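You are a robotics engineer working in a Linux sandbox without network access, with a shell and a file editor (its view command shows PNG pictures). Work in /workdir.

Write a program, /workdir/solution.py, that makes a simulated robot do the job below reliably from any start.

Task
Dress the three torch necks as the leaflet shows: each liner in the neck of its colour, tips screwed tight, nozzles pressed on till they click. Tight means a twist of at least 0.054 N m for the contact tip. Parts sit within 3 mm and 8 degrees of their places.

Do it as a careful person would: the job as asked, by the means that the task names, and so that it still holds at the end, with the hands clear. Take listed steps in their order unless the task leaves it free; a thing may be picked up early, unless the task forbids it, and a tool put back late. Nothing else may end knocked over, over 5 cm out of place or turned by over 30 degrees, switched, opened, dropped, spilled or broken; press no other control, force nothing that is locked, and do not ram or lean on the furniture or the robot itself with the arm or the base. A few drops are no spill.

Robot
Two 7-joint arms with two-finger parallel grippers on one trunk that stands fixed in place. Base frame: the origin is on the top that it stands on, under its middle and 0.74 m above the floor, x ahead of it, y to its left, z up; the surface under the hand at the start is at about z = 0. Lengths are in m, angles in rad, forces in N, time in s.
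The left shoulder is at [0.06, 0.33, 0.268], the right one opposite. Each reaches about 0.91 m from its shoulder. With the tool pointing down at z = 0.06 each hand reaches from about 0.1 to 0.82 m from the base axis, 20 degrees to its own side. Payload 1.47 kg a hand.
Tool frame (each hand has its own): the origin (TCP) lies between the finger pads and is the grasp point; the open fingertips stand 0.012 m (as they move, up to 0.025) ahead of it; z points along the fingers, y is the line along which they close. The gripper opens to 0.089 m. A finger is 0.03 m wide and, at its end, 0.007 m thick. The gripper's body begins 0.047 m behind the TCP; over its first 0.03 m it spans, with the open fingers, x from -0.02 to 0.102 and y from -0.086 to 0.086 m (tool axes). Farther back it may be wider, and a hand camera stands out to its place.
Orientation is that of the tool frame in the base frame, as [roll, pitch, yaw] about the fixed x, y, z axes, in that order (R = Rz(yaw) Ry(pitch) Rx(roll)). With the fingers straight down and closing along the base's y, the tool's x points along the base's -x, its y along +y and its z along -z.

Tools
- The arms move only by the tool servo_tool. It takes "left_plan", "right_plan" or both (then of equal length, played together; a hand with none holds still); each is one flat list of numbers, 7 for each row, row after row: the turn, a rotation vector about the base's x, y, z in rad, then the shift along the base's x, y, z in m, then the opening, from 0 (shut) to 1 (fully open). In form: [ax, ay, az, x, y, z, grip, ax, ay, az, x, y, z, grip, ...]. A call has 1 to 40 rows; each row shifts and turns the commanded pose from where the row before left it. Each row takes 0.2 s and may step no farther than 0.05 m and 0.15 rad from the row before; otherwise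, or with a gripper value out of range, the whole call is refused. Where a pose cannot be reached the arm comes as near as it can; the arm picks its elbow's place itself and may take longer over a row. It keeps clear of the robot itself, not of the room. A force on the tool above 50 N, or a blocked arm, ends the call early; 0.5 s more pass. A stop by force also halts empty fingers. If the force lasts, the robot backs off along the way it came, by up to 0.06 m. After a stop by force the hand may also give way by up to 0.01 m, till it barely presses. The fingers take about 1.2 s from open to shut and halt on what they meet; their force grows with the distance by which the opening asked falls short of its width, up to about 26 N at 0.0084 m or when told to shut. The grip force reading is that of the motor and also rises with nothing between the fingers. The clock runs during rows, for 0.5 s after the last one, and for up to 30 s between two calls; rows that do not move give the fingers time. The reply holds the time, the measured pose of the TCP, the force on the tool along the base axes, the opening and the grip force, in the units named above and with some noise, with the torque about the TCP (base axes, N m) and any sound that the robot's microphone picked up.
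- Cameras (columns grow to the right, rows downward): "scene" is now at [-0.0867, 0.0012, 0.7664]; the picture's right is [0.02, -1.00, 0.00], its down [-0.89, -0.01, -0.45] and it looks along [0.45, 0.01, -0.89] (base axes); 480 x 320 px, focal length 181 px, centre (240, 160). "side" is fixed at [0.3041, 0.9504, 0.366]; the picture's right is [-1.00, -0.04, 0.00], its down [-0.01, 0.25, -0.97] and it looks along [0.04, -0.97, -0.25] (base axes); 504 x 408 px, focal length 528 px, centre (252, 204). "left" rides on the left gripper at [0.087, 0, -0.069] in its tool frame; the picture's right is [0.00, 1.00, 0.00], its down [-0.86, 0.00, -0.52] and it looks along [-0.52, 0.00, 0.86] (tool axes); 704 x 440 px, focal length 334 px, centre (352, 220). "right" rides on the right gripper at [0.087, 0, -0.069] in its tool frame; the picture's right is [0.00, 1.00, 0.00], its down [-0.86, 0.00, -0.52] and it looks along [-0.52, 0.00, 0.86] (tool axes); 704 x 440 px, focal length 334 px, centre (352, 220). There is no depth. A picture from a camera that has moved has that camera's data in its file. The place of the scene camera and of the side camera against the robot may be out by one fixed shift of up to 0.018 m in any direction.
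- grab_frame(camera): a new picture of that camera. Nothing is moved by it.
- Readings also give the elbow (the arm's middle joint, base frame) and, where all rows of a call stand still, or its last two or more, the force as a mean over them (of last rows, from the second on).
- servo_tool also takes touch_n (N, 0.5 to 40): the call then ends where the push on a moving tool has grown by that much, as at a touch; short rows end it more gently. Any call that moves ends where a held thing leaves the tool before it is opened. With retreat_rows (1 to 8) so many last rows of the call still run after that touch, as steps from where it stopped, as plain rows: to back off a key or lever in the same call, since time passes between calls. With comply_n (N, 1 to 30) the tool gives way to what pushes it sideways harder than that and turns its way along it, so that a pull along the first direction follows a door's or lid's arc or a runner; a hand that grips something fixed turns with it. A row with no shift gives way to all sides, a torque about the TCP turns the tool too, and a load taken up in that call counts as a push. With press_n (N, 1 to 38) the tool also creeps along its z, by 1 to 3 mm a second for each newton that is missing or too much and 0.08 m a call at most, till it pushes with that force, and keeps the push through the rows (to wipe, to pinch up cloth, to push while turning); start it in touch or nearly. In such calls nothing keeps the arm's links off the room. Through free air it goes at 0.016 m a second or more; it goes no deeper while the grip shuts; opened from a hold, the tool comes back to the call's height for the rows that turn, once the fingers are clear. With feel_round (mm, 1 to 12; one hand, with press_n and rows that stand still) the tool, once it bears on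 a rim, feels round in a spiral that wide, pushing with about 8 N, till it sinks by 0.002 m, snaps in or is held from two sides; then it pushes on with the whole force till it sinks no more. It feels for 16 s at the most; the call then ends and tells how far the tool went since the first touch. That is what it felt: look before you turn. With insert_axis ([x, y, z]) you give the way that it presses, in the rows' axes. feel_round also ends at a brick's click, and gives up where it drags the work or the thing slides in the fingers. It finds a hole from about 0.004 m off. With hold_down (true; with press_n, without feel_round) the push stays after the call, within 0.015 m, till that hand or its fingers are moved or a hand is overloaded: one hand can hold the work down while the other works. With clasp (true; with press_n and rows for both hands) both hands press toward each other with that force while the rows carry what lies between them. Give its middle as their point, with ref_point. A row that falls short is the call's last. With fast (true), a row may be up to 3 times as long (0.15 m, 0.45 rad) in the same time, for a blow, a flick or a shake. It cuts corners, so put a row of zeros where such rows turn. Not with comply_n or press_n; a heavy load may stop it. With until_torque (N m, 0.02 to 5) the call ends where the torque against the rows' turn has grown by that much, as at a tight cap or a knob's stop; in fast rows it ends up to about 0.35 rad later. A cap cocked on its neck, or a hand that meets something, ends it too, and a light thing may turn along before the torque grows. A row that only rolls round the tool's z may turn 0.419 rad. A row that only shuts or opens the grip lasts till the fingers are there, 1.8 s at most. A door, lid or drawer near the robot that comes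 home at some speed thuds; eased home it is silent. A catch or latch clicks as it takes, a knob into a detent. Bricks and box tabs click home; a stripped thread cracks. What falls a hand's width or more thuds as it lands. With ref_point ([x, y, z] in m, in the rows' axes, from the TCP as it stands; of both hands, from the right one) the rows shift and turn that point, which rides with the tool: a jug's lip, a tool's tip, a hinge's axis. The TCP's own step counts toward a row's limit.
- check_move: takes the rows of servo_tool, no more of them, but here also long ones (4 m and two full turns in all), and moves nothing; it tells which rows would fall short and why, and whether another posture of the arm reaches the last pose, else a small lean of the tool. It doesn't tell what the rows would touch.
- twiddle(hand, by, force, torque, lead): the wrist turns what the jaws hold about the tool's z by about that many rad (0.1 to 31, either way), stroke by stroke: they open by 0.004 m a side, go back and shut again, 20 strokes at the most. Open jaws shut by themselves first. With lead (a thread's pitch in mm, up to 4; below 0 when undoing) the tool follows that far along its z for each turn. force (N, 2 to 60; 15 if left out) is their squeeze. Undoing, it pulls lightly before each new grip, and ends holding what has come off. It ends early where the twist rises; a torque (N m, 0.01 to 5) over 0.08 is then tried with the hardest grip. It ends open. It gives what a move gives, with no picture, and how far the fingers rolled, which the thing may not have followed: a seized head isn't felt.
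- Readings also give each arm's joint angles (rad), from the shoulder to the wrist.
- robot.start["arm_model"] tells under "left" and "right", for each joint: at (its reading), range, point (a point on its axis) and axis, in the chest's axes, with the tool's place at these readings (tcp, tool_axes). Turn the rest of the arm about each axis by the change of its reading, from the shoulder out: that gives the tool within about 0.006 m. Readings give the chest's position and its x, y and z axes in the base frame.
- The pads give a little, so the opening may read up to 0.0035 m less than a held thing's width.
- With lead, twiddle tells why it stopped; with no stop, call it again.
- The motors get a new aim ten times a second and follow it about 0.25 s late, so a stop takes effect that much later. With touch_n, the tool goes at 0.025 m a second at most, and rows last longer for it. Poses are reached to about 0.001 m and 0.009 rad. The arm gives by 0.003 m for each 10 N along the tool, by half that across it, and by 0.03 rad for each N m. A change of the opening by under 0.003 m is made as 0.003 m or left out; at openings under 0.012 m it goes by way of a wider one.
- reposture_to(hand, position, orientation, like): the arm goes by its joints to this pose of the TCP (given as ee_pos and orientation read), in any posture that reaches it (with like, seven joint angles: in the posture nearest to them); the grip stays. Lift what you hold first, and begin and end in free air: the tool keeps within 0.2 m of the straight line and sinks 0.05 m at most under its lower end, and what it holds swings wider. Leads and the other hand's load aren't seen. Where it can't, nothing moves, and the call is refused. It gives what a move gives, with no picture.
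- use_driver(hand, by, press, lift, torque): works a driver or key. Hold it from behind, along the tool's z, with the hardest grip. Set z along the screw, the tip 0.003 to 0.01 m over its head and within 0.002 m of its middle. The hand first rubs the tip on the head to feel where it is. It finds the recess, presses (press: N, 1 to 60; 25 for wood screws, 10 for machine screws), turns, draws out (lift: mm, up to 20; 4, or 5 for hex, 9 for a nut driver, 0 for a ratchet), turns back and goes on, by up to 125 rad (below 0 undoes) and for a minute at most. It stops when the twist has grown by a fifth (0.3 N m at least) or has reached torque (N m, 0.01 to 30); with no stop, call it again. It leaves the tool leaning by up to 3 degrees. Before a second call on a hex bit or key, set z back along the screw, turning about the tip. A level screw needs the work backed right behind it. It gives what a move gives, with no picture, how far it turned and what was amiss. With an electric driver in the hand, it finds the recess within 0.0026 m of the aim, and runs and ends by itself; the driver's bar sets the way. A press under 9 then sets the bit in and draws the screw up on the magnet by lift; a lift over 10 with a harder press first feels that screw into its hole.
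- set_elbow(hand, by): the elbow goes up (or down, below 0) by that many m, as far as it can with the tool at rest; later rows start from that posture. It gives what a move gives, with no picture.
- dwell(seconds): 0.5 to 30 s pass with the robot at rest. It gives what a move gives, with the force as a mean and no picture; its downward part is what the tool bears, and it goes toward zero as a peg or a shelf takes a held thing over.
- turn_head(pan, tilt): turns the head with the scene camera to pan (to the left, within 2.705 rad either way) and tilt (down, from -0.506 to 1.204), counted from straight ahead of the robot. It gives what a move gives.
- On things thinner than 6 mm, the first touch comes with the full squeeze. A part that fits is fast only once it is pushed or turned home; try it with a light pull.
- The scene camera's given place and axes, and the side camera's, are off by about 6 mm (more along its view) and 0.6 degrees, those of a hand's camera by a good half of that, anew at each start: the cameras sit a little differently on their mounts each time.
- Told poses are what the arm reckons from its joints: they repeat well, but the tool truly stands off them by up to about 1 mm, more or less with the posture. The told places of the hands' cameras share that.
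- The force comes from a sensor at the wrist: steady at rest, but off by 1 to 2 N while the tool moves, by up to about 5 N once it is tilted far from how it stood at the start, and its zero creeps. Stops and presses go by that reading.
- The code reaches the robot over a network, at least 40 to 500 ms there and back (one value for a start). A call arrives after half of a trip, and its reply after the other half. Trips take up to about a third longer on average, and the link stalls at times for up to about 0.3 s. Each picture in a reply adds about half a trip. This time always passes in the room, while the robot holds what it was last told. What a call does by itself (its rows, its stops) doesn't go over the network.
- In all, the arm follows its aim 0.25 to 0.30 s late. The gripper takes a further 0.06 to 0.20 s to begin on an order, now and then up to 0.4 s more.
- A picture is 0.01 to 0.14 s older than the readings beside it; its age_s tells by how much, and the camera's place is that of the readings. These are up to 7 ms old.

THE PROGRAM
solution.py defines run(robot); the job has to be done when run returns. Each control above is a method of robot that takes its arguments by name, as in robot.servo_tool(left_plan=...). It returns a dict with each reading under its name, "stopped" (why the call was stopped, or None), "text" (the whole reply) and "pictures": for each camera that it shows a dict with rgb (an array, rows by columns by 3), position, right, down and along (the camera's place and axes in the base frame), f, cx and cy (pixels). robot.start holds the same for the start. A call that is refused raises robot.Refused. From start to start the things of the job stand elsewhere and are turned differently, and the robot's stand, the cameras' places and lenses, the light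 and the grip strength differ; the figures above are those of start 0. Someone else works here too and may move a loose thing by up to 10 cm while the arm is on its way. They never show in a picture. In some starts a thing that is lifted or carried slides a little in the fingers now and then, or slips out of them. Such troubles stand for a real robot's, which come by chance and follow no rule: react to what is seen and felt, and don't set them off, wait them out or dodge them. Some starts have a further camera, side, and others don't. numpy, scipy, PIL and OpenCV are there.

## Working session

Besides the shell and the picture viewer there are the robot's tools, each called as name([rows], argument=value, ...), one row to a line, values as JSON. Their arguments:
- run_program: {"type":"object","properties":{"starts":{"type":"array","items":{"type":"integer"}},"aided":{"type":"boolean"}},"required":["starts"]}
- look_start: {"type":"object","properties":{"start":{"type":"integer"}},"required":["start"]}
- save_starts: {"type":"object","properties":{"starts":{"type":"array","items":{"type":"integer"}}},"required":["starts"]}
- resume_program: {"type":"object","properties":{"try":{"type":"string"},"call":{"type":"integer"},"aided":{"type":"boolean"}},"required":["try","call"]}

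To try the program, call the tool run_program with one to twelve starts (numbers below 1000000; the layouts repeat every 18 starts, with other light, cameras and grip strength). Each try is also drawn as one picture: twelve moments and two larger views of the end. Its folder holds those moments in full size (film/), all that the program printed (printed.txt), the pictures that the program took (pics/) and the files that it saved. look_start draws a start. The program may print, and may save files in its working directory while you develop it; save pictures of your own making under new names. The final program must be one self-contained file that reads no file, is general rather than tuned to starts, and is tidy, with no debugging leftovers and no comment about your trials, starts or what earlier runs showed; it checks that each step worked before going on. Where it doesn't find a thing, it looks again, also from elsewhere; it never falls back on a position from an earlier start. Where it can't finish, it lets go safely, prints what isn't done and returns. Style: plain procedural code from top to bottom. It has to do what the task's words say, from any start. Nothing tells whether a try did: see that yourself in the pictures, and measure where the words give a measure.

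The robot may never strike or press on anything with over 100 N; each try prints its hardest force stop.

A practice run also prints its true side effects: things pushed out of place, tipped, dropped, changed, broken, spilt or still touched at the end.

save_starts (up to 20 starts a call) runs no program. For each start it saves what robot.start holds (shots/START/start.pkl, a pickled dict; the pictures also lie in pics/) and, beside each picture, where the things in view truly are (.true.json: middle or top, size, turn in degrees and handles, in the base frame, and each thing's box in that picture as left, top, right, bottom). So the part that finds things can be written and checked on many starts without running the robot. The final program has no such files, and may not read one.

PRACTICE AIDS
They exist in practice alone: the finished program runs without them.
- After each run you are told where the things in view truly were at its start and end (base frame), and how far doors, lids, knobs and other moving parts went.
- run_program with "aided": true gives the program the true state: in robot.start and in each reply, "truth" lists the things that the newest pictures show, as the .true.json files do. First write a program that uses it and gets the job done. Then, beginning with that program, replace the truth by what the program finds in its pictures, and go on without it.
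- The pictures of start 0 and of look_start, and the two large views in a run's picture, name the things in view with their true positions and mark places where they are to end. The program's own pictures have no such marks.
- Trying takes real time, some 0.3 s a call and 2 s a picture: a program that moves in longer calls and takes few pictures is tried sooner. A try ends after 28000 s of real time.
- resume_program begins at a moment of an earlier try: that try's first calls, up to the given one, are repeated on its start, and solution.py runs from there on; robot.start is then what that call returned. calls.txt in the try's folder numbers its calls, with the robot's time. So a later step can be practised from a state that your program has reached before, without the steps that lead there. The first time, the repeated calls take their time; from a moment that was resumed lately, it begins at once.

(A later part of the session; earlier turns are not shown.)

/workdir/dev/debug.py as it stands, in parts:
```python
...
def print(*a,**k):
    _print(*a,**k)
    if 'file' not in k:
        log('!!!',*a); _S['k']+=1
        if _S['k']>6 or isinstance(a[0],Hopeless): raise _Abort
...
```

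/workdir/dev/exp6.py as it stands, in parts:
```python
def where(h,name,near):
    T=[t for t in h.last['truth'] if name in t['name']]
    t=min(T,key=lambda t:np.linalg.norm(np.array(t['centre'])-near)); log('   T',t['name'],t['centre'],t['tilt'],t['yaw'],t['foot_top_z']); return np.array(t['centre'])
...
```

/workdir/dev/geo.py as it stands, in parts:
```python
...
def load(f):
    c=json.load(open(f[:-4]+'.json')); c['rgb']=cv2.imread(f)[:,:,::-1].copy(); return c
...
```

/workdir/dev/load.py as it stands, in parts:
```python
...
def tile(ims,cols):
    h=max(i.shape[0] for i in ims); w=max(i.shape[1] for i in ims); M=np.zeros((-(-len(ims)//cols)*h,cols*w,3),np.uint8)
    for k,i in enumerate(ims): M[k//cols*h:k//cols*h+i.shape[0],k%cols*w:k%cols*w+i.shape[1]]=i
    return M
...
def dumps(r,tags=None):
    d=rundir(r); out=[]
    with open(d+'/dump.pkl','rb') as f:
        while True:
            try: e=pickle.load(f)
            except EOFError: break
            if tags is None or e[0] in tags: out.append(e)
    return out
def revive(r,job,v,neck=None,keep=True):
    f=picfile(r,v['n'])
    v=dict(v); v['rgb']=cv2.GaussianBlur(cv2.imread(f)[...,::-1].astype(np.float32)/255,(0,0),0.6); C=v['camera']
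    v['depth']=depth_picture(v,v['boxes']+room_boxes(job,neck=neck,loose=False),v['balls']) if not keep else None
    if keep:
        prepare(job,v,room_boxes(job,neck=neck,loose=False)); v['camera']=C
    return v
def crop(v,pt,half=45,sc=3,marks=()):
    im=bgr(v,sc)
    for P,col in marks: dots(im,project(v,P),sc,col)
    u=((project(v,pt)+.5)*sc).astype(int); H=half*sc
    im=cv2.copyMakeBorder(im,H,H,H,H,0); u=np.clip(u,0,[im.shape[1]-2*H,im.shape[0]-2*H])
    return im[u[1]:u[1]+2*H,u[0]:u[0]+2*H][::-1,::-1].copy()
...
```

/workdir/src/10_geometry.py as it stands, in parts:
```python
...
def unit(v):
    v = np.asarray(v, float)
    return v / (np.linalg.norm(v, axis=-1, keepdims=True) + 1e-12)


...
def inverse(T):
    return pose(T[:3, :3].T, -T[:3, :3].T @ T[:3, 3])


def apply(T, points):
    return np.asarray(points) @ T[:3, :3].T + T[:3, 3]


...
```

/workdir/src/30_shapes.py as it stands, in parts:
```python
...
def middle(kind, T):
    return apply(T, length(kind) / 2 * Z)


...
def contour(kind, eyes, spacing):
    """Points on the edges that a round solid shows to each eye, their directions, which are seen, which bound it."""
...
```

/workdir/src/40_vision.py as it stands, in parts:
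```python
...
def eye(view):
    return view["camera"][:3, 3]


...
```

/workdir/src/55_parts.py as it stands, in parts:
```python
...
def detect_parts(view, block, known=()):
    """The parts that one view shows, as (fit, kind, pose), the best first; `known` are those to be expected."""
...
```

```bash
cd /workdir; cat src/85_necks.py dev/debug.py dev/load.py
```

```text
# ---------------------------------------------------------------- work at a neck

# For each kind: how low its foot is taken while held, and how low it must have got to be let go.
DEPTHS = {"liner": (0.099, 0.114), "ring": (0.104, 0.123), "diffuser": (0.106, 0.123), "tip": (0.119, 0.128), "nozzle": (0.104, 0.116)}
# For each kind: the opening at which the fingertips bear on its top, and the push that takes it home.
PUSHES = {"liner": (0.0, 4), "ring": (0.017, 5), "diffuser": (0.0165, 5), "nozzle": (0.0145, 30)}
TIP_TORQUE, TIP_LEAD = 0.09, 1.0


def family(kind):
    return kind.split()[-1]


def neck_solids(job, colour):
    """A neck and what it wears, as (kind, pose)."""
    T = pose(p=job["necks"][colour])
    return [("collar", T), ("stem", T)] + [(kind, shifted(T, SEATS[kind] * Z)) for kind in job["dressed"][colour]]


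def neck_top(job, colour):
    return max(T[2, 3] + length(kind) for kind, T in neck_solids(job, colour))


def foot_of(job, hand):
    return apply(tool_pose(job, hand), job["held"][hand]["pose"][:3, 3])


def register(job, view, colour, screens=()):
    """Shift the view's camera across its line of sight till the neck lies where the picture shows it."""
    solids = neck_solids(job, colour)
    across = frame(job["necks"][colour] + 0.11 * Z - eye(view))[:, :2]
    items = [(view, solid_edges(kind, [solid for solid in solids if solid[0] != kind] + list(screens)),
              lambda x, T=T: shifted(T, across @ x)) for kind, T in solids]
    shift = across @ fit_edges(items, [2 * MM, 2 * MM], (5, 3, 2, 1.5))[0]
    view["camera"] = shifted(view["camera"], -shift)
    job["bias"][view["hand"]] = view["tool"][:3, 3] - shift - tool_pose(job, view["hand"])[:3, 3]
    return view


def bring_to_neck(job, hand, kind, colour):
    """Set the hand over the neck, with the part or to work on it, and the other hand's camera where it sees both."""
    spotter, neck, width = other(hand), job["necks"][colour], 2 * radius(kind)
    U = job["held"][hand]["pose"] if job["held"][hand] else inverse(tool_at(DOWN, BARE[kind] * Z, 0, 0, width))
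    low, high = DEPTHS[family(kind)][0], neck_top(job, colour) + 0.02 + length(kind) * (not job["held"][hand])
    targets = np.array([pose(turn(yaw * Z), neck + low * Z) @ inverse(U) for yaw in np.arange(0, 6.2, np.pi / 12)])
    park(job, spotter)
    postures, costs = rate_poses(job, hand, targets, 0.5 + 0.5 * targets[:, 0, 0], (high - low) * Z, gripper_boxes(width + 0.012),
                                 room_boxes(job, neck=colour), arm_body(job, spotter))
    go_to_best(job, hand, np.array([shifted(T, (high - low) * Z) for T in targets]), postures, costs)
    tool = tool_pose(job, hand)
    bare = apply(tool @ U, np.linspace(0.05, 0.6, 8)[:, None] * length(kind) * Z)[:8 * bool(job["held"][hand])]
    boxes, centres, radii = arm_body(job, hand)
    sweep = placed(shifted(tool, (low - high) * Z), gripper_boxes(width + 0.012))[6:]
    if kind == "tip":
        sweep += disc_boxes(neck + 0.21 * Z, 0.11, 0.1)
    sight = unit(apply(tool, CAMERA[:3, 3]) - bare.mean(0)) if len(bare) else Z
    go_to_best(job, spotter, *rate_looks(job, spotter, np.vstack([bare, neck + np.outer([0.09, 0.1, 0.11, 0.12], Z)]), (0.3, 0.15, 0.5),
                                         (0.23, 0.27, 0.31), lambda sights: 5 * ramp(sights @ sight, 0.2, 0.9),
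                                         (boxes[:12], centres, radii), colour, sweep))
    set_grip(job, spotter, OPEN)


def line_up(job, hand, colour):
    """Stand the held part on the neck's axis, a little above it."""
    held = job["held"][hand]
    kind, goal = held["kind"], job["necks"][colour] + (neck_top(job, colour) + 5 * MM) * Z
    for _ in range(5):
        before = held["pose"]
        screens = [(kind, tool_pose(job, hand) @ before)]
        gauge(job, hand, [register(job, look(job, name, colour), colour, screens) for name in HANDS])
        T = job["aim"][hand] @ held["pose"]
        target = pose(swing(T[:3, 2], Z) @ T[:3, :3], goal) @ inverse(held["pose"])
        boxes = room_boxes(job, neck=colour) + arm_body(job, other(hand))[0]
        if box_gaps(target[None], hand_boxes(job, hand), boxes)[0] < 2 * MM or not can_move(job, hand, target):
            raise Trouble(f"the {kind} has turned in the fingers")
        move(job, hand, target, 0.005, touch_n=5)
        if norm(T[:3, 3] - goal) < 1.2 * MM and T[2, 2] > np.cos(0.04):
            return settle(job, hand, held["pose"][:3, 3], goal)
    raise Trouble(f"the {kind} can't be lined up")


def force_on(job, hand):
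    return np.array(call(job, "dwell", seconds=0.5)[hand + "_ft_force"])


def lower(job, hand, depth):
    """Lower the held part till its foot is at this height or bears on something, giving way to pushes from the side."""
    free = force_on(job, hand)
    for _ in range(6):
        if move_by(job, hand, (depth - foot_of(job, hand)[2]) * Z, 0.0015, touch_n=3):
            break
        push = force_on(job, hand) - free
        if push[2] > 2.5 and push[2] > 2 * norm(push[:2]):
            break
        move_by(job, hand, unit(push * [1, 1, 0]) * min(0.25 * MM * norm(push[:2]), 0.8 * MM))
    return foot_of(job, hand)[2]


def press(job, hand, force, rows=5, **options):
    """Push straight down with this force; what was heard and felt."""
    begin = tool_pose(job, hand)
    reply = call(job, "servo_tool", **{hand + "_plan": [0, 0, 0, 0, 0, 0, job["grip"][hand]] * rows}, press_n=force, **options)
    job["aim"][hand] = shifted(job["aim"][hand], tool_pose(job, hand)[:3, 3] - begin[:3, 3])
    return reply["text"]


def set_on(job, hand, colour):
    """Put the held part onto the neck and let go of it."""
    kind = job["held"][hand]["kind"]
    depth, enough = DEPTHS[family(kind)]
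    for _ in range(3):
        line_up(job, hand, colour)
        if lower(job, hand, depth) < enough:
            if kind == "tip":
                press(job, hand, 5)
            let_go(job, hand)
            job["last seen"][kind] = job["necks"][colour]
            return
        move_by(job, hand, (neck_top(job, colour) + 5 * MM - foot_of(job, hand)[2]) * Z, 0.005)
    raise Trouble(f"the {kind} doesn't go onto the {colour} neck")


def height_on_neck(job, kind, colour, views):
    """How far the part stands above its seat on this neck, or None where the views don't show it there."""
    covers, seat = neck_solids(job, colour), pose(p=job["necks"][colour] + SEATS[kind] * Z)
    shifts = grid([0, -0.7, 0.7], [0, -0.7, 0.7], np.arange(-1, 30, 0.5)).reshape(-1, 3) * MM
    rows = as_row(kind, seat) + np.pad(shifts, ((0, 0), (0, 3)))
    fits = np.mean([outline_fit(view, kind, rows, False, covers) for view in views], axis=0)
    first = shifts[fits.argmax()]
    items = [(view, solid_edges(kind, covers), lambda x: shifted(seat, first + x)) for view in views]
    lift = first[2] + fit_edges(items, [0.5 * MM, 0.5 * MM, 1.5 * MM], (2.5, 2, 1.5))[0][2]
    return lift if fits.max() > 0.38 else None


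def inspect(job, hand, kind, colour):
    """Draw the hand up from the neck and see how far the part stands above its seat; None if it isn't there."""
    T = tool_pose(job, hand)
    move_by(job, hand, max(0.0, SEATS[kind] + length(kind) + 0.06 - T[2, 3]) * Z, 0.012)
    screens = [(kind, pose(p=job["necks"][colour] + (SEATS[kind] + k) * Z)) for k in (0, 0.01, 0.02) if "liner" not in kind]
    return height_on_neck(job, kind, colour, [register(job, look(job, name, colour), colour, screens) for name in HANDS])


def stand_over(job, hand, colour, height, width):
    """Set the empty hand upright on the neck's axis, its fingertips at this height."""
    R = job["aim"][hand][:3, :3]
    goal = job["necks"][colour] + (height + finger_end(width)) * Z - job["bias"][hand]
    move(job, hand, pose(swing(R[:, 2], -Z) @ R, goal), 0.005, touch_n=6)
    settle(job, hand, finger_end(width) * Z, goal - finger_end(width) * Z)


def push_home(job, hand, kind, colour, lift):
    """Push a part down to its seat with the fingertips; whether it clicked."""
    width, force = PUSHES[family(kind)]
    top = SEATS[kind] + length(kind)
    stand_over(job, hand, colour, top + lift + 0.012, width)
    set_grip(job, hand, width)
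    move_by(job, hand, -(lift + 0.014) * Z, 0.002, touch_n=3)
    heard = press(job, hand, force, 10)
    move_by(job, hand, 0.015 * Z, 0.005)
    set_grip(job, hand, 0.04)
    return "heard" in heard


def screw_tight(job, hand, colour, lift):
    """Turn the tip down its thread till the wrist feels the twist; whether it did."""
    set_grip(job, hand, 0.024)
    stand_over(job, hand, colour, SEATS["tip"] + length("tip") + lift + 5 * MM, 0.012)
    stand_over(job, hand, colour, SEATS["tip"] + BARE["tip"] + lift, 0.012)
    for _ in range(3):
        text = call(job, "twiddle", hand=hand, by=28, lead=TIP_LEAD, torque=TIP_TORQUE)["text"]
        job["aim"][hand] = tool_pose(job, hand)
        if "stopped" in text:
            break
    set_grip(job, hand, 0.03)
    return "rose to the torque" in text


def finish(job, hand, kind, colour):
    """Bring a part that was let go on a neck to its seat and see that it is there; False if it isn't on the neck."""
    fast = kind not in ("tip", "nozzle")
    for _ in range(4):
        lift = inspect(job, hand, kind, colour)
        if lift is None or (lift < 2 * MM and fast):
            return lift is not None
        fast = screw_tight(job, hand, colour, lift) if kind == "tip" else push_home(job, hand, kind, colour, lift) or fast
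    raise Hopeless(f"the {kind} doesn't go home on the {colour} neck")


# ================================================================ dev only
import pickle as _pk, time as _tm, traceback as _tb
np.set_printoptions(suppress=True,linewidth=220)
_LOG=open('log.txt','w'); _S={'n':0,'truth':[],'k':0}
_T0=_tm.time()
def log(*a): print(*a,file=_LOG,flush=True)
def _mm(v,d=1): return (np.asarray(v)*1000).round(d)
def _kind(n): return n.replace(' wire','') if 'liner' in n else n.split()[-1]
def _near(kind,p):
    T=[t for t in _S['truth'] if _kind(t['name'])==kind]
    if not T: return ''
    t=min(T,key=lambda t:norm(np.array(t['centre'])-p)); return f"| truth d={_mm(np.array(t['centre'])-p)} tilt {t['tilt']} yaw {t['yaw']} z {t['foot_top_z']}"
def _state(job): return {k:v for k,v in job.items() if k!='robot' and k!='reading'}|{'reading':{k:v for k,v in job['reading'].items() if k!='pictures'}}
def _err(h,r):
    if 'job' not in _S: return ''
    T=tool_pose({'reading':r},h); A=_S['job']['aim'][h]
    return 'e %s %s'%(_mm(T[:3,3]-A[:3,3]),_mm(rotvec(T[:3,:3]@A[:3,:3].T),0))
class _Robot:
    def __init__(s,r): s._r=r; s.start=r.start; s.Refused=r.Refused
    def __getattr__(s,name):
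        def f(**kw):
            _S['n']+=1
            try: r=getattr(s._r,name)(**kw)
            except s._r.Refused as e: log(' ',_S['n'],name,'REFUSED',e); raise
            if 'truth' in r: _S['truth']=r['truth']
            if name=='grab_frame': _S['pic']=r['pictures'][kw['camera']]; log(' ',_S['n'],'pic',kw['camera']); return r
            if name=='check_move':
                if 'fall short' in r['text']: log('  check',r['text'][:300])
                return r
            h=kw.get('hand') or ('left' if 'left_plan' in kw else 'right' if 'right_plan' in kw else _S.get('h','left')); _S['h']=h
            extra=[l[:150] for l in r['text'].split('\n') if l and not l.startswith(('left_','right_','clock','chest','head','left joints','right joints','hardest press','stops so far'))]
            opt={k:v for k,v in kw.items() if k in('touch_n','press_n','feel_round','torque','until_torque')}
            log(' ',_S['n'],name[:5],h[0],r['clock'],_mm(r[h+'_ee_pos']),'F',r[h+'_ft_force'],'Tz',r[h+'_ft_torque'][2],'w',r[h+'_grip_width'],opt or '',_err(h,r),
                np.round(r[h+'_joint angles'],2) if extra or (name=='reposture_to' and np.abs(np.array(kw['like'])-r[h+'_joint angles']).max()>.15) else '',extra or '')
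            return r
        return f
def _wrap(name,after=None,before=None):
    f=globals()[name]
    def g(*a,**k):
        t=_tm.process_time()
        if before: before(*a,**k)
        else: log(name,*[x for x in a if isinstance(x,(str,float))])
        r=f(*a,**k)
        if after: after(r,*a,**k)
        return r
    globals()[name]=g
def _dump(tag,*things):
    def slim(x):
        if isinstance(x,dict) and 'rgb' in x: return {k:v for k,v in x.items() if k in('tool','camera','width','f','centre','hand','boxes','balls','tint','n')}
        if isinstance(x,dict) and 'robot' in x: return _state(x)
        if isinstance(x,list): return [slim(y) for y in x]
        return x
    with open('dump.pkl','ab') as f: _pk.dump((tag,_S['n'],[slim(x) for x in things],_S['truth']),f)
_nop=lambda *a,**k:None
_wrap('snap',lambda r,*a:r.update(n=_S['n']),_nop)
for _n in('pick','pass_over','put_down','bring_to_neck','set_on','finish','push_home','screw_tight','make_safe','examine'): _wrap(_n)
def _b(job,kind,colour): log('=====',kind,colour,'after call',_S['n'],'cpu',round(_tm.process_time()),'wall',round(_tm.time()-_T0)); _S['k']=0; _dump('dress',job,kind,colour)
_wrap('dress',None,_b); _wrap('begin',lambda r,*a:_S.update(job=r),_nop)
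def _a(r,job):
    log('necks',{c:_mm(p[:2]) for c,p in job['necks'].items()})
    for p in sorted(job['parts'],key=lambda p:p['kind']): log('   part',p['kind'],_mm(middle(p['kind'],p['pose']),0),p['pose'][:3,2].round(2),round(p['fit'],2))
_wrap('survey',_a)
def _a(r,job,view):
    if view['n']>40:
        for p in job['parts']:
            c=middle(p['kind'],p['pose'])
            if p['seen'] and (norm(c-eye(view))<.19 or p['fit']<SURE): log('   part',p['kind'],_mm(c),'yaw %.0f rise %.2f'%(np.degrees(np.arctan2(p['pose'][1,2],p['pose'][0,2])),p['pose'][2,2]),'seen %.2f fit %.2f'%(p['seen'],p['fit']),_near(p['kind'],c))
_wrap('update_parts',_a,lambda job,view:_dump('update',job,view))
_wrap('plan_grasp',lambda g,job,part,**k:log('   plan',part['kind'],_mm(middle(part['kind'],part['pose'])[:2],0),g and (g['use'],g['hand'],round(float(g['cost']),1),'tilt %.0f'%np.degrees(np.arccos(-g['tool'][2,2])))),_nop)
def _a(r,job,hand,views):
    H=job['held'][hand]; T=tool_pose(job,hand)@H['pose']; c=middle(H['kind'],T)
    log('   gauge fit %.2f'%r,'in tool',_mm(H['pose'][:3,3]),H['pose'][:3,2].round(3),'moved',_mm(H['pose'][:3,3]-_S['was'][:3,3]),'foot',_mm(T[:3,3]),T[:3,2].round(3),'bias',{h[0]:_mm(b) for h,b in job['bias'].items()},_near(H['kind'],c))
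def _b(job,hand,views): _S['was']=job['held'][hand]['pose']; _dump('gauge',job,hand,views)
_wrap('gauge',_a,_b)
_wrap('lower',lambda r,job,hand,d:log('   lowered to',_mm(r),_near(job['held'][hand]['kind'],foot_of(job,hand))),_nop)
_wrap('height_on_neck',lambda r,job,kind,colour,views:log('   lift',r and _mm(r),_near(kind,job['necks'][colour]+(SEATS[kind]+length(kind)/2)*Z)),lambda job,kind,colour,views:_dump('height',job,kind,colour,views))
_wrap('free_fit',lambda r,views,kind,T:log('   free fit %.2f'%r[1],_mm(middle(kind,r[0])),r[0][:3,2].round(2),_near(kind,middle(kind,r[0]))),lambda views,kind,T:_dump('free',views,kind,T))
_print=print
def print(*a,**k):
    _print(*a,**k)
    if 'file' not in k:
        log('!!!',*a); _S['k']+=1
        if _S['k']>6 or isinstance(a[0],Hopeless): raise _Abort
class _Abort(BaseException): pass
_run=run
def run(robot):
    try: _run(_Robot(robot))
    except _Abort: pass
    except Exception: log(_tb.format_exc()); raise
    finally: log('cpu',round(_tm.process_time()),'wall',round(_tm.time()-_T0))
import pickle,glob,time,json,sys,os
for f in sorted(glob.glob('/workdir/src/*.py')): exec(compile(open(f).read(),f,'exec'))
np.set_printoptions(suppress=True,linewidth=200)
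def mvec(M):
    D=inverse(CAMERA)@M; return (np.r_[D[:3,3],rotvec(D[:3,:3])]*1000).round(2)
def mount_of(m):
    m=np.array(m)*1e-3
    return CAMERA@pose(turn(m[3:]),m[:3])
def truths(layout):
    T={}
    for f in glob.glob(f'/workdir/shots/{layout%18}/pics/*.true.json'):
        for t in json.load(open(f))['things']: T[(t['name'],tuple(t['centre']))]=t
    out=[]
    for t in T.values():
        n=t['name']; k=n.replace(' wire','') if 'liner' in n else n.split()[-1]
        if k=='leaflet': out.append((k,t)); continue
        a=heading(np.radians(t['yaw'])) if t['tilt']>45 else Z
        out.append((k,pose(frame(a,X if a[2] else Z),np.array(t['centre'])-a*length(k)/2)))
    return out
def bgr(view,sc=1): return cv2.resize((np.clip(view['rgb'][...,::-1],0,1)*255).astype(np.uint8),None,fx=sc,fy=sc,interpolation=cv2.INTER_CUBIC)
def dots(im,uv,sc=1,col=(0,0,255),r=0):
    for u in (np.reshape(uv,(-1,2))+.5)*sc-.5:
        if abs(u).max()<1e4: cv2.circle(im,(int(round(u[0])),int(round(u[1]))),r,col,-1)
def drawbox(im,view,b,sc=1,col=(0,255,0)):
    T,h=b; C=np.array([[i,j,k] for i in(-1,1) for j in(-1,1) for k in(-1,1)])
    P=apply(T,C*h)
    if apply(inverse(view['camera']),P)[:,2].min()<.01: return
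    uv=project(view,P)
    for i in range(8):
        for j in range(i):
            if abs(C[i]-C[j]).sum()==2: cv2.line(im,tuple(((uv[i]*sc+.5)).astype(int)),tuple((uv[j]*sc+.5).astype(int)),col,1,cv2.LINE_AA)
def tile(ims,cols):
    h=max(i.shape[0] for i in ims); w=max(i.shape[1] for i in ims); M=np.zeros((-(-len(ims)//cols)*h,cols*w,3),np.uint8)
    for k,i in enumerate(ims): M[k//cols*h:k//cols*h+i.shape[0],k%cols*w:k%cols*w+i.shape[1]]=i
    return M
def fake_job(layout,dressed=()):
    st=pickle.load(open(f'/workdir/shots/{layout}/start.pkl','rb')); arms={k:arm_model(st,k) for k in HANDS}
    tr=truths(layout); nb=[T for k,T in tr if k=='blue liner'][0][:3,3]*[1,1,0]; N=nb+[-.065,-.25,0]; lf=[T for k,T in tr if k=='leaflet'][0]
    necks={'blue':N+.085*Y,'red':N,'yellow':N-.085*Y}; T=pose(p=N)
    F=[box(T,[-0.028,-0.138,0],[0.063,0.138,0.009]),box(T,[-0.008,-0.121,0],[0.047,0.121,0.033])]+[box(pose(p=f),[-0.009,-0.013,0],[0.038,0.013,0.07]) for f in necks.values()]
    a=np.radians(lf['yaw']+90); TL=pose(turn(a*Z),np.array(lf['centre'])*[1,1,0]-.0965*heading(a))@pose(turn((LEAFLET_LEAN-np.pi/2)*Y))
    F+=[box(pose(p=nb),[-.017,-.076,0],[.017,.076,.022]),box(TL,[-.004,-.216,-.17],[LEAFLET_SLANT+.008,.216,.004])]
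    job={'reading':dict(st),'arms':arms,'held':{h:None for h in HANDS},'necks':necks,'dressed':{c:list(dressed) for c in necks},'stand':stand_boxes(arms),'furniture':F,
      'parts':[{'kind':k,'pose':T,'fit':1} for k,T in tr if k!='leaflet'],'failed grasps':[],'park':{h:park_posture(arms[h]) for h in HANDS}}
    for h in HANDS: put(job,h,job['park'][h])
    return job
def put(job,h,q):
    T=tool_poses(job['arms'][h],q)[0]; job['reading'].update({h+'_joint angles':q,h+'_ee_pos':T[:3,3],h+'_orientation':Rotation.from_matrix(T[:3,:3]).as_euler('xyz')})
def rundir(r): return glob.glob(f'/workdir/runs/{r}*')[0]
def dumps(r,tags=None):
    d=rundir(r); out=[]
    with open(d+'/dump.pkl','rb') as f:
        while True:
            try: e=pickle.load(f)
            except EOFError: break
            if tags is None or e[0] in tags: out.append(e)
    return out
def revive(r,job,v,neck=None,keep=True):
    f=picfile(r,v['n'])
    v=dict(v); v['rgb']=cv2.GaussianBlur(cv2.imread(f)[...,::-1].astype(np.float32)/255,(0,0),0.6); C=v['camera']
    v['depth']=depth_picture(v,v['boxes']+room_boxes(job,neck=neck,loose=False),v['balls']) if not keep else None
    if keep:
        prepare(job,v,room_boxes(job,neck=neck,loose=False)); v['camera']=C
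    return v
def crop(v,pt,half=45,sc=3,marks=()):
    im=bgr(v,sc)
    for P,col in marks: dots(im,project(v,P),sc,col)
    u=((project(v,pt)+.5)*sc).astype(int); H=half*sc
    im=cv2.copyMakeBorder(im,H,H,H,H,0); u=np.clip(u,0,[im.shape[1]-2*H,im.shape[0]-2*H])
    return im[u[1]:u[1]+2*H,u[0]:u[0]+2*H][::-1,::-1].copy()
def label(im,t): cv2.putText(im,str(t),(2,12),0,.42,(0,255,255),1); return im
def truth_of(tr,kind,p):
    T=[t for t in tr if (t['name'].replace(' wire','') if 'liner' in t['name'] else t['name'].split()[-1])==kind]
    return min(T,key=lambda t:norm(np.array(t['centre'])-p)) if T else None

_PF={}
def picfile(r,n):
    if r not in _PF:
        d=rundir(r); ns=[int(l.split()[0]) for l in open(d+'/log.txt') if l.split()[1:2]==['pic']]
        fs=sorted([f for f in glob.glob(d+'/pics/*.png') if not os.path.basename(f).startswith('000')],key=lambda f:int(os.path.basename(f).split('_')[0]))
        _PF[r]=dict(zip(ns,fs[len(fs)-len(ns):]))
    return _PF[r][n]
```

```bash
cd /workdir; for s in 5 12 3; do echo "#### $s"; grep -E '=====|!!!|^cpu' runs/010_start$s/log.txt; done; ls -la --time-style=full-iso runs/010*/log.txt runs/010*/film.png
```

```text
#### 5
===== blue liner blue after call 28 cpu 12 wall 45
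!!! no grasp suits the blue liner; trying again
!!! the blue liner can't be got at; trying again
!!! no grasp suits the blue liner; trying again
!!! the blue liner can't be got at; trying again
!!! no grasp suits the blue liner; trying again
!!! the blue liner can't be got at; trying again
!!! no grasp suits the blue liner; trying again
cpu 69 wall 148
#### 12
===== blue liner blue after call 28 cpu 12 wall 50
!!! the blue liner can't be lined up; trying again
===== red liner red after call 89 cpu 20 wall 140
===== yellow liner yellow after call 125 cpu 24 wall 193
===== ring blue after call 153 cpu 28 wall 238
===== ring red after call 181 cpu 37 wall 289
!!! the ring can't be lined up; trying again
===== ring yellow after call 262 cpu 47 wall 402
===== diffuser blue after call 303 cpu 56 wall 476
===== diffuser red after call 338 cpu 64 wall 534
===== diffuser yellow after call 372 cpu 70 wall 593
!!! the diffuser isn't as it was seen before; trying again
!!! the diffuser isn't as it was seen before; trying again
!!! the diffuser isn't as it was seen before; trying again
!!! the diffuser isn't as it was seen before; trying again
!!! the diffuser can't be got at; trying again
!!! the diffuser isn't as it was seen before; trying again
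!!! the diffuser isn't as it was seen before; trying again
cpu 89 wall 679
#### 3
===== blue liner blue after call 28 cpu 12 wall 50
!!! no grasp suits the blue liner; trying again
!!! the blue liner can't be got at; trying again
!!! the blue liner isn't as it was seen before; trying again
!!! no grasp suits the blue liner; trying again
!!! the blue liner can't be got at; trying again
!!! the blue liner isn't as it was seen before; trying again
===== red liner red after call 71 cpu 55 wall 166
===== yellow liner yellow after call 104 cpu 59 wall 220
===== ring blue after call 132 cpu 63 wall 262
!!! the ring can't be lined up; trying again
===== ring red after call 190 cpu 73 wall 357
===== ring yellow after call 220 cpu 78 wall 398
===== diffuser blue after call 254 cpu 83 wall 444
===== diffuser red after call 284 cpu 98 wall 503
===== diffuser yellow after call 315 cpu 114 wall 572
!!! the diffuser isn't as it was seen before; trying again
!!! the diffuser isn't as it was seen before; trying again
!!! the diffuser isn't as it was seen before; trying again
!!! the diffuser isn't as it was seen before; trying again
!!! the diffuser isn't as it was seen before; trying again
!!! the diffuser isn't as it was seen before; trying again
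!!! the diffuser isn't as it was seen before; trying again
cpu 180 wall 797
-rw-r--r-- 1 agent agent 1383122 1970-01-01 00:00:00.000000000 +0000 runs/010_start12/film.png
-rw-r--r-- 1 agent agent   53960 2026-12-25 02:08:06.954991719 +0000 runs/010_start12/log.txt
-rw-r--r-- 1 agent agent 1463740 1970-01-01 00:00:00.000000000 +0000 runs/010_start3/film.png
-rw-r--r-- 1 agent agent   50179 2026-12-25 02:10:01.706995913 +0000 runs/010_start3/log.txt
-rw-r--r-- 1 agent agent 1407016 1970-01-01 00:00:00.000000000 +0000 runs/010_start5/film.png
-rw-r--r-- 1 agent agent    7052 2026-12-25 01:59:13.038972205 +0000 runs/010_start5/log.txt
```

```bash
cd /workdir; grep -vE '^  [0-9]+ ' runs/010_start5/log.txt | cut -c1-230 | head -90
```

```text
survey
necks {'blue': array([339.5,  35.7]), 'red': array([339.3, -49.5]), 'yellow': array([ 339.3, -135.5])}
   part blue liner [404. 201.  29.] [0. 0. 1.] 0.39
   part diffuser [441. -71.   7.] [0. 0. 1.] 0.91
   part diffuser [198. 305.   7.] [0. 0. 1.] 0.98
   part diffuser [144.  17.   7.] [0. 0. 1.] 0.97
   part nozzle [ 248. -248.   13.] [-0.6 -0.8  0. ] 0.96
   part nozzle [ 337. -303.   13.] [0.36 0.93 0.  ] 0.9
   part nozzle [ 200. -443.   13.] [0.76 0.65 0.  ] 0.82
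   part red liner [405. 151.  29.] [0. 0. 1.] 0.77
   part ring [242. 194.   6.] [0. 0. 1.] 0.99
   part ring [ 91. 102.   6.] [0. 0. 1.] 0.96
   part ring [236.  80.   6.] [0. 0. 1.] 0.99
   part tip [ 200. -100.    7.] [-0.95  0.31  0.  ] 0.94
   part tip [201. -39.   7.] [0.66 0.75 0.  ] 0.93
   part tip [ 174. -204.    7.] [-0.53 -0.85  0.  ] 0.95
   part yellow liner [404. 250.  29.] [0. 0. 1.] 0.76
===== blue liner blue after call 28 cpu 12 wall 45
pick blue liner
   plan blue liner [404. 200.] ('fit', 'left', 0.2, 'tilt 0')
   plan blue liner [404. 199.] None
!!! no grasp suits the blue liner; trying again
make_safe
pick blue liner
   plan blue liner [404. 199.] None
   plan blue liner [403. 205.] None
!!! the blue liner can't be got at; trying again
make_safe
pick blue liner
   plan blue liner [403. 205.] ('fit', 'left', 0.2, 'tilt 0')
   plan blue liner [404. 205.] None
!!! no grasp suits the blue liner; trying again
make_safe
pick blue liner
   plan blue liner [405. 199.] None
   plan blue liner [404. 205.] None
!!! the blue liner can't be got at; trying again
make_safe
pick blue liner
   plan blue liner [404. 205.] ('fit', 'left', 0.2, 'tilt 0')
   part red liner [404.2 150.2  29. ] yaw 0 rise 1.00 seen 0.78 fit 0.99 | truth d=[ 0.8 -0.2 -0. ] tilt 0 yaw -90.0 z [0.004, 0.054]
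   part blue liner [404.3 199.7  29. ] yaw 0 rise 1.00 seen 0.85 fit 0.75 | truth d=[ 0.7  0.3 -0. ] tilt 0 yaw -90.0 z [0.004, 0.054]
   part blue liner [403.2 204.9  29. ] yaw 0 rise 1.00 seen 0.71 fit 0.85 | truth d=[ 1.8 -4.9  0. ] tilt 0 yaw -90.0 z [0.004, 0.054]
   part nozzle [222.1 285.7  12.8] yaw 138 rise 0.00 seen 0.35 fit 0.36 | truth d=[  26.9 -534.7    0.2] tilt 90 yaw -125.0 z [0.0, 0.026]
   plan blue liner [403. 205.] None
!!! no grasp suits the blue liner; trying again
make_safe
pick blue liner
   plan blue liner [404. 200.] None
   plan blue liner [403. 205.] None
!!! the blue liner can't be got at; trying again
make_safe
pick blue liner
   plan blue liner [403. 205.] ('fit', 'left', 0.2, 'tilt 0')
   part red liner [404.6 150.2  29. ] yaw 0 rise 1.00 seen 0.76 fit 0.99 | truth d=[ 0.4 -0.2 -0. ] tilt 0 yaw -90.0 z [0.004, 0.054]
   part blue liner [404.7 199.5  29. ] yaw 0 rise 1.00 seen 0.82 fit 0.75 | truth d=[0.3 0.5 0. ] tilt 0 yaw -90.0 z [0.004, 0.054]
   part blue liner [403.6 204.9  29. ] yaw 0 rise 1.00 seen 0.69 fit 0.92 | truth d=[ 1.4 -4.9  0. ] tilt 0 yaw -90.0 z [0.004, 0.054]
   plan blue liner [404. 205.] None
!!! no grasp suits the blue liner; trying again
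cpu 69 wall 148
```

```bash
cd /workdir; cat > /tmp/a.py <<'E'
exec(open('/workdir/dev/load.py').read())
r='010_start5'
D=dumps(r,['update'])
ims=[]
for tag,n,(job,v),tr in D[8:11]:
    v=revive(r,job,v)
    F=detect_parts(v,job['block'],[(p['kind'],p['pose']) for p in job['parts']])
    print(n,[(k,round(f,2),(middle(k,T)*1000).round()) for f,k,T in F if 'liner' in k], (eye(v)*1000).round())
    marks=[]
    for f,k,T in F:
        if 'liner' in k:
            p,t,s,b=contour(k,apply(inverse(T),eye(v))[None],.002); marks.append((apply(T,p[0][s[0]]),(0,255,0)))
    ims+= [crop(v,np.array([.404,.2,.035]),70,3),crop(v,np.array([.404,.2,.035]),70,3,marks)]
cv2.imwrite('v/a.png',tile(ims,2))
E
OMP_NUM_THREADS=1 python3 /tmp/a.py
```

```text
32 [('red liner', np.float64(0.86), array([404., 150.,  29.])), ('yellow liner', np.float64(0.82), array([404., 250.,  29.])), ('blue liner', np.float64(0.69), array([404., 200.,  29.]))] [405.  44. 266.]
35 [('yellow liner', np.float64(0.85), array([404., 249.,  29.])), ('blue liner', np.float64(0.82), array([404., 199.,  29.])), ('red liner', np.float64(0.78), array([404., 150.,  29.])), ('blue liner', np.float64(0.7), array([403., 205.,  29.]))] [418. 116. 191.]
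39 [('blue liner', np.float64(0.86), array([405., 199.,  29.])), ('yellow liner', np.float64(0.85), array([404., 249.,  29.])), ('red liner', np.float64(0.77), array([404., 150.,  29.])), ('blue liner', np.float64(0.72), array([404., 205.,  29.]))] [418. 121. 191.]
```

View /workdir/v/a.png

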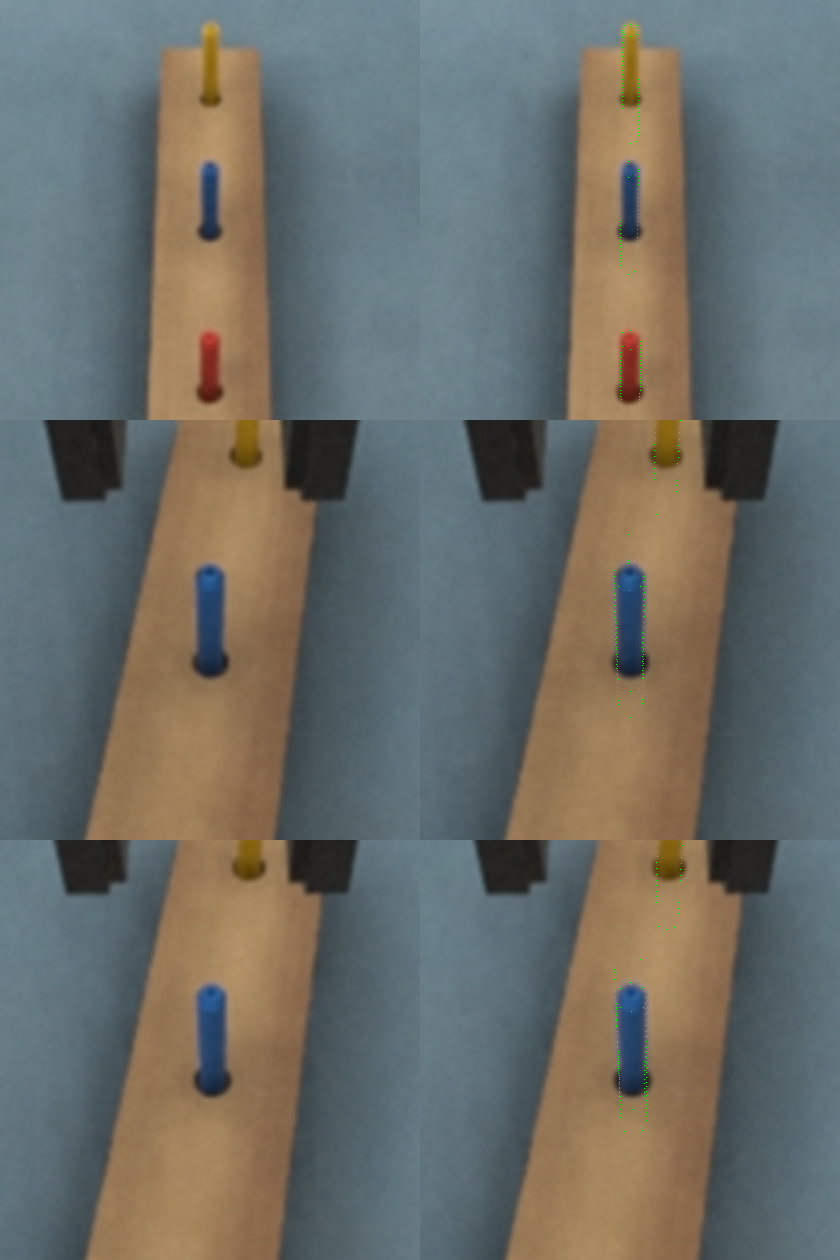

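```bash
cd /workdir; awk '/===== diffuser yellow/{f=1} f' runs/010_start12/log.txt | cut -c1-200 | head -40; echo; awk '/===== diffuser yellow/{f=1} f' runs/010_start3/log.txt | cut -c1-200 | head -24; cat > /tmp/a.py <<'E'
exec(open('/workdir/dev/load.py').read())
ims=[]
for r,n0,pt in (('010_start12',372,[.294,-.015,.007]),('010_start3',315,[.152,.360,.007])):
  D=[d for d in dumps(r,['update']) if d[1]>n0]
  for tag,n,(job,v),tr in D[:3]:
    v=revive(r,job,v); pt=np.array(pt)
    F=detect_parts(v,job['block'],[(p['kind'],p['pose']) for p in job['parts']])
    print(n,[(k,round(f,2),(middle(k,T)*1000).round()) for f,k,T in F if 'diff' in k], (eye(v)*1000).round(), unit(eye(v)-pt).round(2))
    w=dict(v); w['rgb']=v['rgb']*np.where(v['depth']<8,.5,1)[...,None]
    ims+= [crop(v,pt,80,2),crop(w,pt,80,2)]
cv2.imwrite('v/a.png',tile(ims,6))
E
OMP_NUM_THREADS=1 python3 /tmp/a.py
```

```text
===== diffuser yellow after call 372 cpu 70 wall 593
pick diffuser
   plan diffuser [294. -13.] ('fit', 'right', 3.1, 'tilt 35')
  373 repos l 642.5 [477.2 322.1 316.6] F [-0.6, 0.2, -0.2] Tz 0.02 w 0.0888  e [-0.2  1.7  0.6] [-3. -1. -2.]  
  374 repos l 644.6 [279.  534.7 340.1] F [-0.4, -0.4, 0.2] Tz -0.01 w 0.0888  e [-0.5  0.3  0.1] [-3.  0.  1.]  
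  375 servo r 646.3 [336.8 -50.  178.6] F [-0.3, 0.0, 0.0] Tz -0.02 w 0.0344  e [ 0.5 -0.3  0.1] [-3.  2.  2.]  
  376 repos r 647.7 [336.3 -49.1 190.3] F [-0.1, 0.0, -0.1] Tz -0.01 w 0.0344  e [-0.3  0.7  0.3] [ 2. -2. -1.]  
  377 repos r 649.8 [255.3 -12.9 189.6] F [-0.3, -0.1, 0.4] Tz -0.01 w 0.0344  e [-0.4 -0.3 -0.4] [-3. -5. -3.]  
  378 repos r 651.5 [256.1 -12.3  77.1] F [-0.3, 0.0, 0.4] Tz -0.02 w 0.0344  e [ 0.4  0.3 -0.2] [-5.  2. -1.]  
  379 pic right
   part nozzle [202.3 -78.4  12.8] yaw -165 rise 0.00 seen 0.51 fit 0.97 | truth d=[-2.3  0.4  0.2] tilt 90 yaw -165.0 z [0.0, 0.026]
   part nozzle [259.7 -13.4  12.8] yaw -3 rise 0.00 seen 0.34 fit 0.13 | truth d=[-59.7 -64.6   0.2] tilt 90 yaw -165.0 z [0.0, 0.026]
!!! the diffuser isn't as it was seen before; trying again
make_safe
  380 servo r 655.4 [255.5 -12.7 117. ] F [-0.2, 0.0, 0.3] Tz -0.01 w 0.0344 {'touch_n': 15} e [-0.6 -0.4 -0.1] [ 1. -0.  1.]  
pick diffuser
  381 repos r 657.7 [255.4 -11.9 190.9] F [-0.2, 0.2, 0.6] Tz -0.05 w 0.0344  e [-0.5  0.3  0.9] [ 2. -2.  5.]  
  382 repos r 659.7 [304.2  14.7 195.3] F [0.0, -0.1, 0.2] Tz -0.01 w 0.0344  e [ 0.6 -0.2  0.1] [-2. -2. -5.]  
  383 servo r 661.7 [304.   14.7 195.2] F [0.0, 0.1, 0.0] Tz 0.0 w 0.0888  e [ 0.4 -0.2  0. ] [-1. -3. -3.]  
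  384 pic right
   part diffuser [ 336.9 -257.9   10. ] yaw -173 rise 0.00 seen 0.46 fit 0.24 | truth d=[  3.1 207.9 101. ] tilt 0 yaw 39.0 z [0.104, 0.118]
   part diffuser [ 210.  -253.5   10. ] yaw -37 rise 0.00 seen 0.35 fit 0.14 | truth d=[ 84.  238.5  -3. ] tilt 0 yaw 66.0 z [0.0, 0.014]
   plan diffuser [293. -15.] ('fit', 'right', 2.9, 'tilt 35')
  385 servo r 666.5 [304.   14.7 195.2] F [0.0, 0.1, 0.2] Tz -0.01 w 0.0344  e [ 0.4 -0.2  0. ] [-1. -3. -3.]  
  386 repos r 668.7 [254.5 -14.3 190. ] F [-0.1, -0.1, 0.2] Tz -0.03 w 0.0344  e [-0.1 -0.4 -0. ] [-1. -0. -4.]  
  387 repos r 670.4 [254.9 -13.8  77.6] F [-0.2, 0.2, 0.6] Tz -0.03 w 0.0344  e [0.3 0.1 0.3] [ 1. -0. -0.]  
  388 pic right
   part nozzle [202.1 -78.2  12.8] yaw -165 rise 0.00 seen 0.52 fit 0.99 | truth d=[-2.1  0.2  0.2] tilt 90 yaw -165.0 z [0.0, 0.026]
   part nozzle [259.8 -14.7  12.8] yaw 1 rise 0.00 seen 0.36 fit 0.14 | truth d=[-59.8 -63.3   0.2] tilt 90 yaw -165.0 z [0.0, 0.026]
!!! the diffuser isn't as it was seen before; trying again
make_safe
  389 servo r 674.3 [254.5 -14.5 116.6] F [-0.3, -0.1, 0.1] Tz -0.02 w 0.0344 {'touch_n': 15} e [-0.4 -0.7 -1. ] [0. 2. 2.]  
pick diffuser
  390 repos r 676.4 [254.6 -14.2 139.9] F [-0.1, 0.0, 0.2] Tz -0.04 w 0.0344  e [-0.1  0.6 -0.1] [3. 1. 1.]  
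  391 repos r 678.6 [303.8  14.7 195.7] F [-0.5, 0.1, 0.1] Tz -0.01 w 0.0344  e [ 0.2 -0.2  0.5] [ 2. -1. -1.]  
  392 servo r 680.5 [303.6  14.5 195.5] F [-0.5, 0.1, 0.0] Tz -0.02 w 0.0884  e [ 0.  -0.4  0.3] [ 2. -1. -0.]  
  393 pic right
   part diffuser [ 336.5 -258.2   10. ] yaw -174 rise 0.00 seen 0.47 fit 0.43 | truth d=[  3.5 208.2 101. ] tilt 0 yaw 39.0 z [0.104, 0.118]
   part diffuser [ 210.1 -253.3   10. ] yaw -33 rise 0.00 seen 0.37 fit 0.27 | truth d=[ 83.9 238.3  -3. ] tilt 0 yaw 66.0 z [0.0, 0.014]
   plan diffuser [293. -15.] ('fit', 'right', 2.9, 'tilt 35')

===== diffuser yellow after call 315 cpu 114 wall 572
pick diffuser
   plan diffuser [152. 361.] ('fit', 'left', 4.9, 'tilt 35')
  316 repos r 591.3 [ 418.1 -347.9  259.8] F [-0.3, -0.1, -0.8] Tz 0.02 w 0.0312  e [-0.1 -0.4 -0. ] [ 0. -2. -2.]  
  317 repos r 593.3 [ 279.  -534.8  340.1] F [-0.2, -0.1, -0.3] Tz 0.01 w 0.0312  e [-0.5 -0.5  0.1] [ 1. -1. -1.]  
  318 servo l 595.3 [444.3 -20.5 219.6] F [0.4, -0.7, 0.6] Tz -0.08 w 0.034  e [-0.2  0.1  0. ] [ 3. -1.  3.]  
  319 repos l 598.1 [399.6 240.7 161.7] F [0.2, -0.7, 0.5] Tz -0.07 w 0.034  e [0.1 0.1 0.1] [-0.  3. -0.]  
  320 repos l 600.8 [188.4 373.2  77.2] F [0.4, -0.9, 0.6] Tz -0.08 w 0.034  e [-0.1  0.2 -0.1] [ 1. -2. -2.]  
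  321 pic left
!!! the diffuser isn't as it was seen before; trying again
make_safe
  322 servo l 604.0 [188.2 373.  117.3] F [0.1, -0.9, 0.5] Tz -0.08 w 0.034 {'touch_n': 15} e [-0.2 -0.2  0.1] [-0. -2.  4.]  
pick diffuser
  323 repos l 607.2 [280.3 534.7 339. ] F [0.4, -0.5, 0.2] Tz 0.01 w 0.034  e [ 1. -0. -1.] [-2.  2.  2.]  
  324 repos r 610.2 [ 436.  -294.9  277.3] F [0.1, -0.2, -0.5] Tz 0.01 w 0.0312  e [-0.2 -0.2 -0.3] [ 4. -2. -1.]  
  325 repos r 613.0 [320.2  22.7 195.5] F [0.0, 0.1, -0.3] Tz 0.01 w 0.0312  e [ 0.6 -0.4  0.3] [-2. -2.  0.]  
  326 servo r 615.6 [320.2  22.7 195.3] F [-0.1, -0.1, -0.7] Tz 0.01 w 0.0887  e [ 0.6 -0.4  0.1] [-2. -2.  0.]  
  327 pic right
examine
  328 repos r 621.0 [299.6 206.2 181. ] F [-0.1, -0.1, -0.4] Tz 0.01 w 0.0887  e [-0.2  0.6 -0.2] [ 2.  1. -0.]  
  329 repos r 623.4 [207.6 345.9 113. ] F [0.2, 0.1, -0.5] Tz 0.02 w 0.0887  e [-0.2 -0.1 -0.7] [-1.  1.  0.]  
  330 pic right
  331 repos r 628.4 [527.6  38.3 256. ] F [0.0, 0.3, -0.3] Tz 0.02 w 0.0887  e [-0.1  0.7  0.2] [2. 2. 2.]  
  332 repos r 631.1 [ 511.6 -341.4  335.7] F [0.2, 0.0, -0.4] Tz 0.01 w 0.0887  e [ 0.3  1.1 -0.2] [-1.  3.  2.]  
379 [('diffuser', np.float64(0.87), array([295., -15.,   7.]))] [141. -10.  86.] [-0.89  0.03  0.46]
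384 [('diffuser', np.float64(0.9), array([293., -15.,   7.])), ('diffuser', np.float64(0.46), array([ 337., -258.,   10.])), ('diffuser', np.float64(0.35), array([ 210., -254.,   10.]))] [258.  95. 265.] [-0.13  0.39  0.91]
388 [('diffuser', np.float64(0.86), array([295., -15.,   7.]))] [140. -12.  85.] [-0.89  0.02  0.45]
321 [('diffuser', np.float64(0.68), array([150., 360.,   7.]))] [296. 407.  84.] [0.85 0.28 0.45]
327 [] [295. 111. 262.] [ 0.37 -0.65  0.66]
336 [('diffuser', np.float64(0.91), array([152., 360.,   7.]))] [311. 320. 155.] [ 0.72 -0.18  0.67]
```

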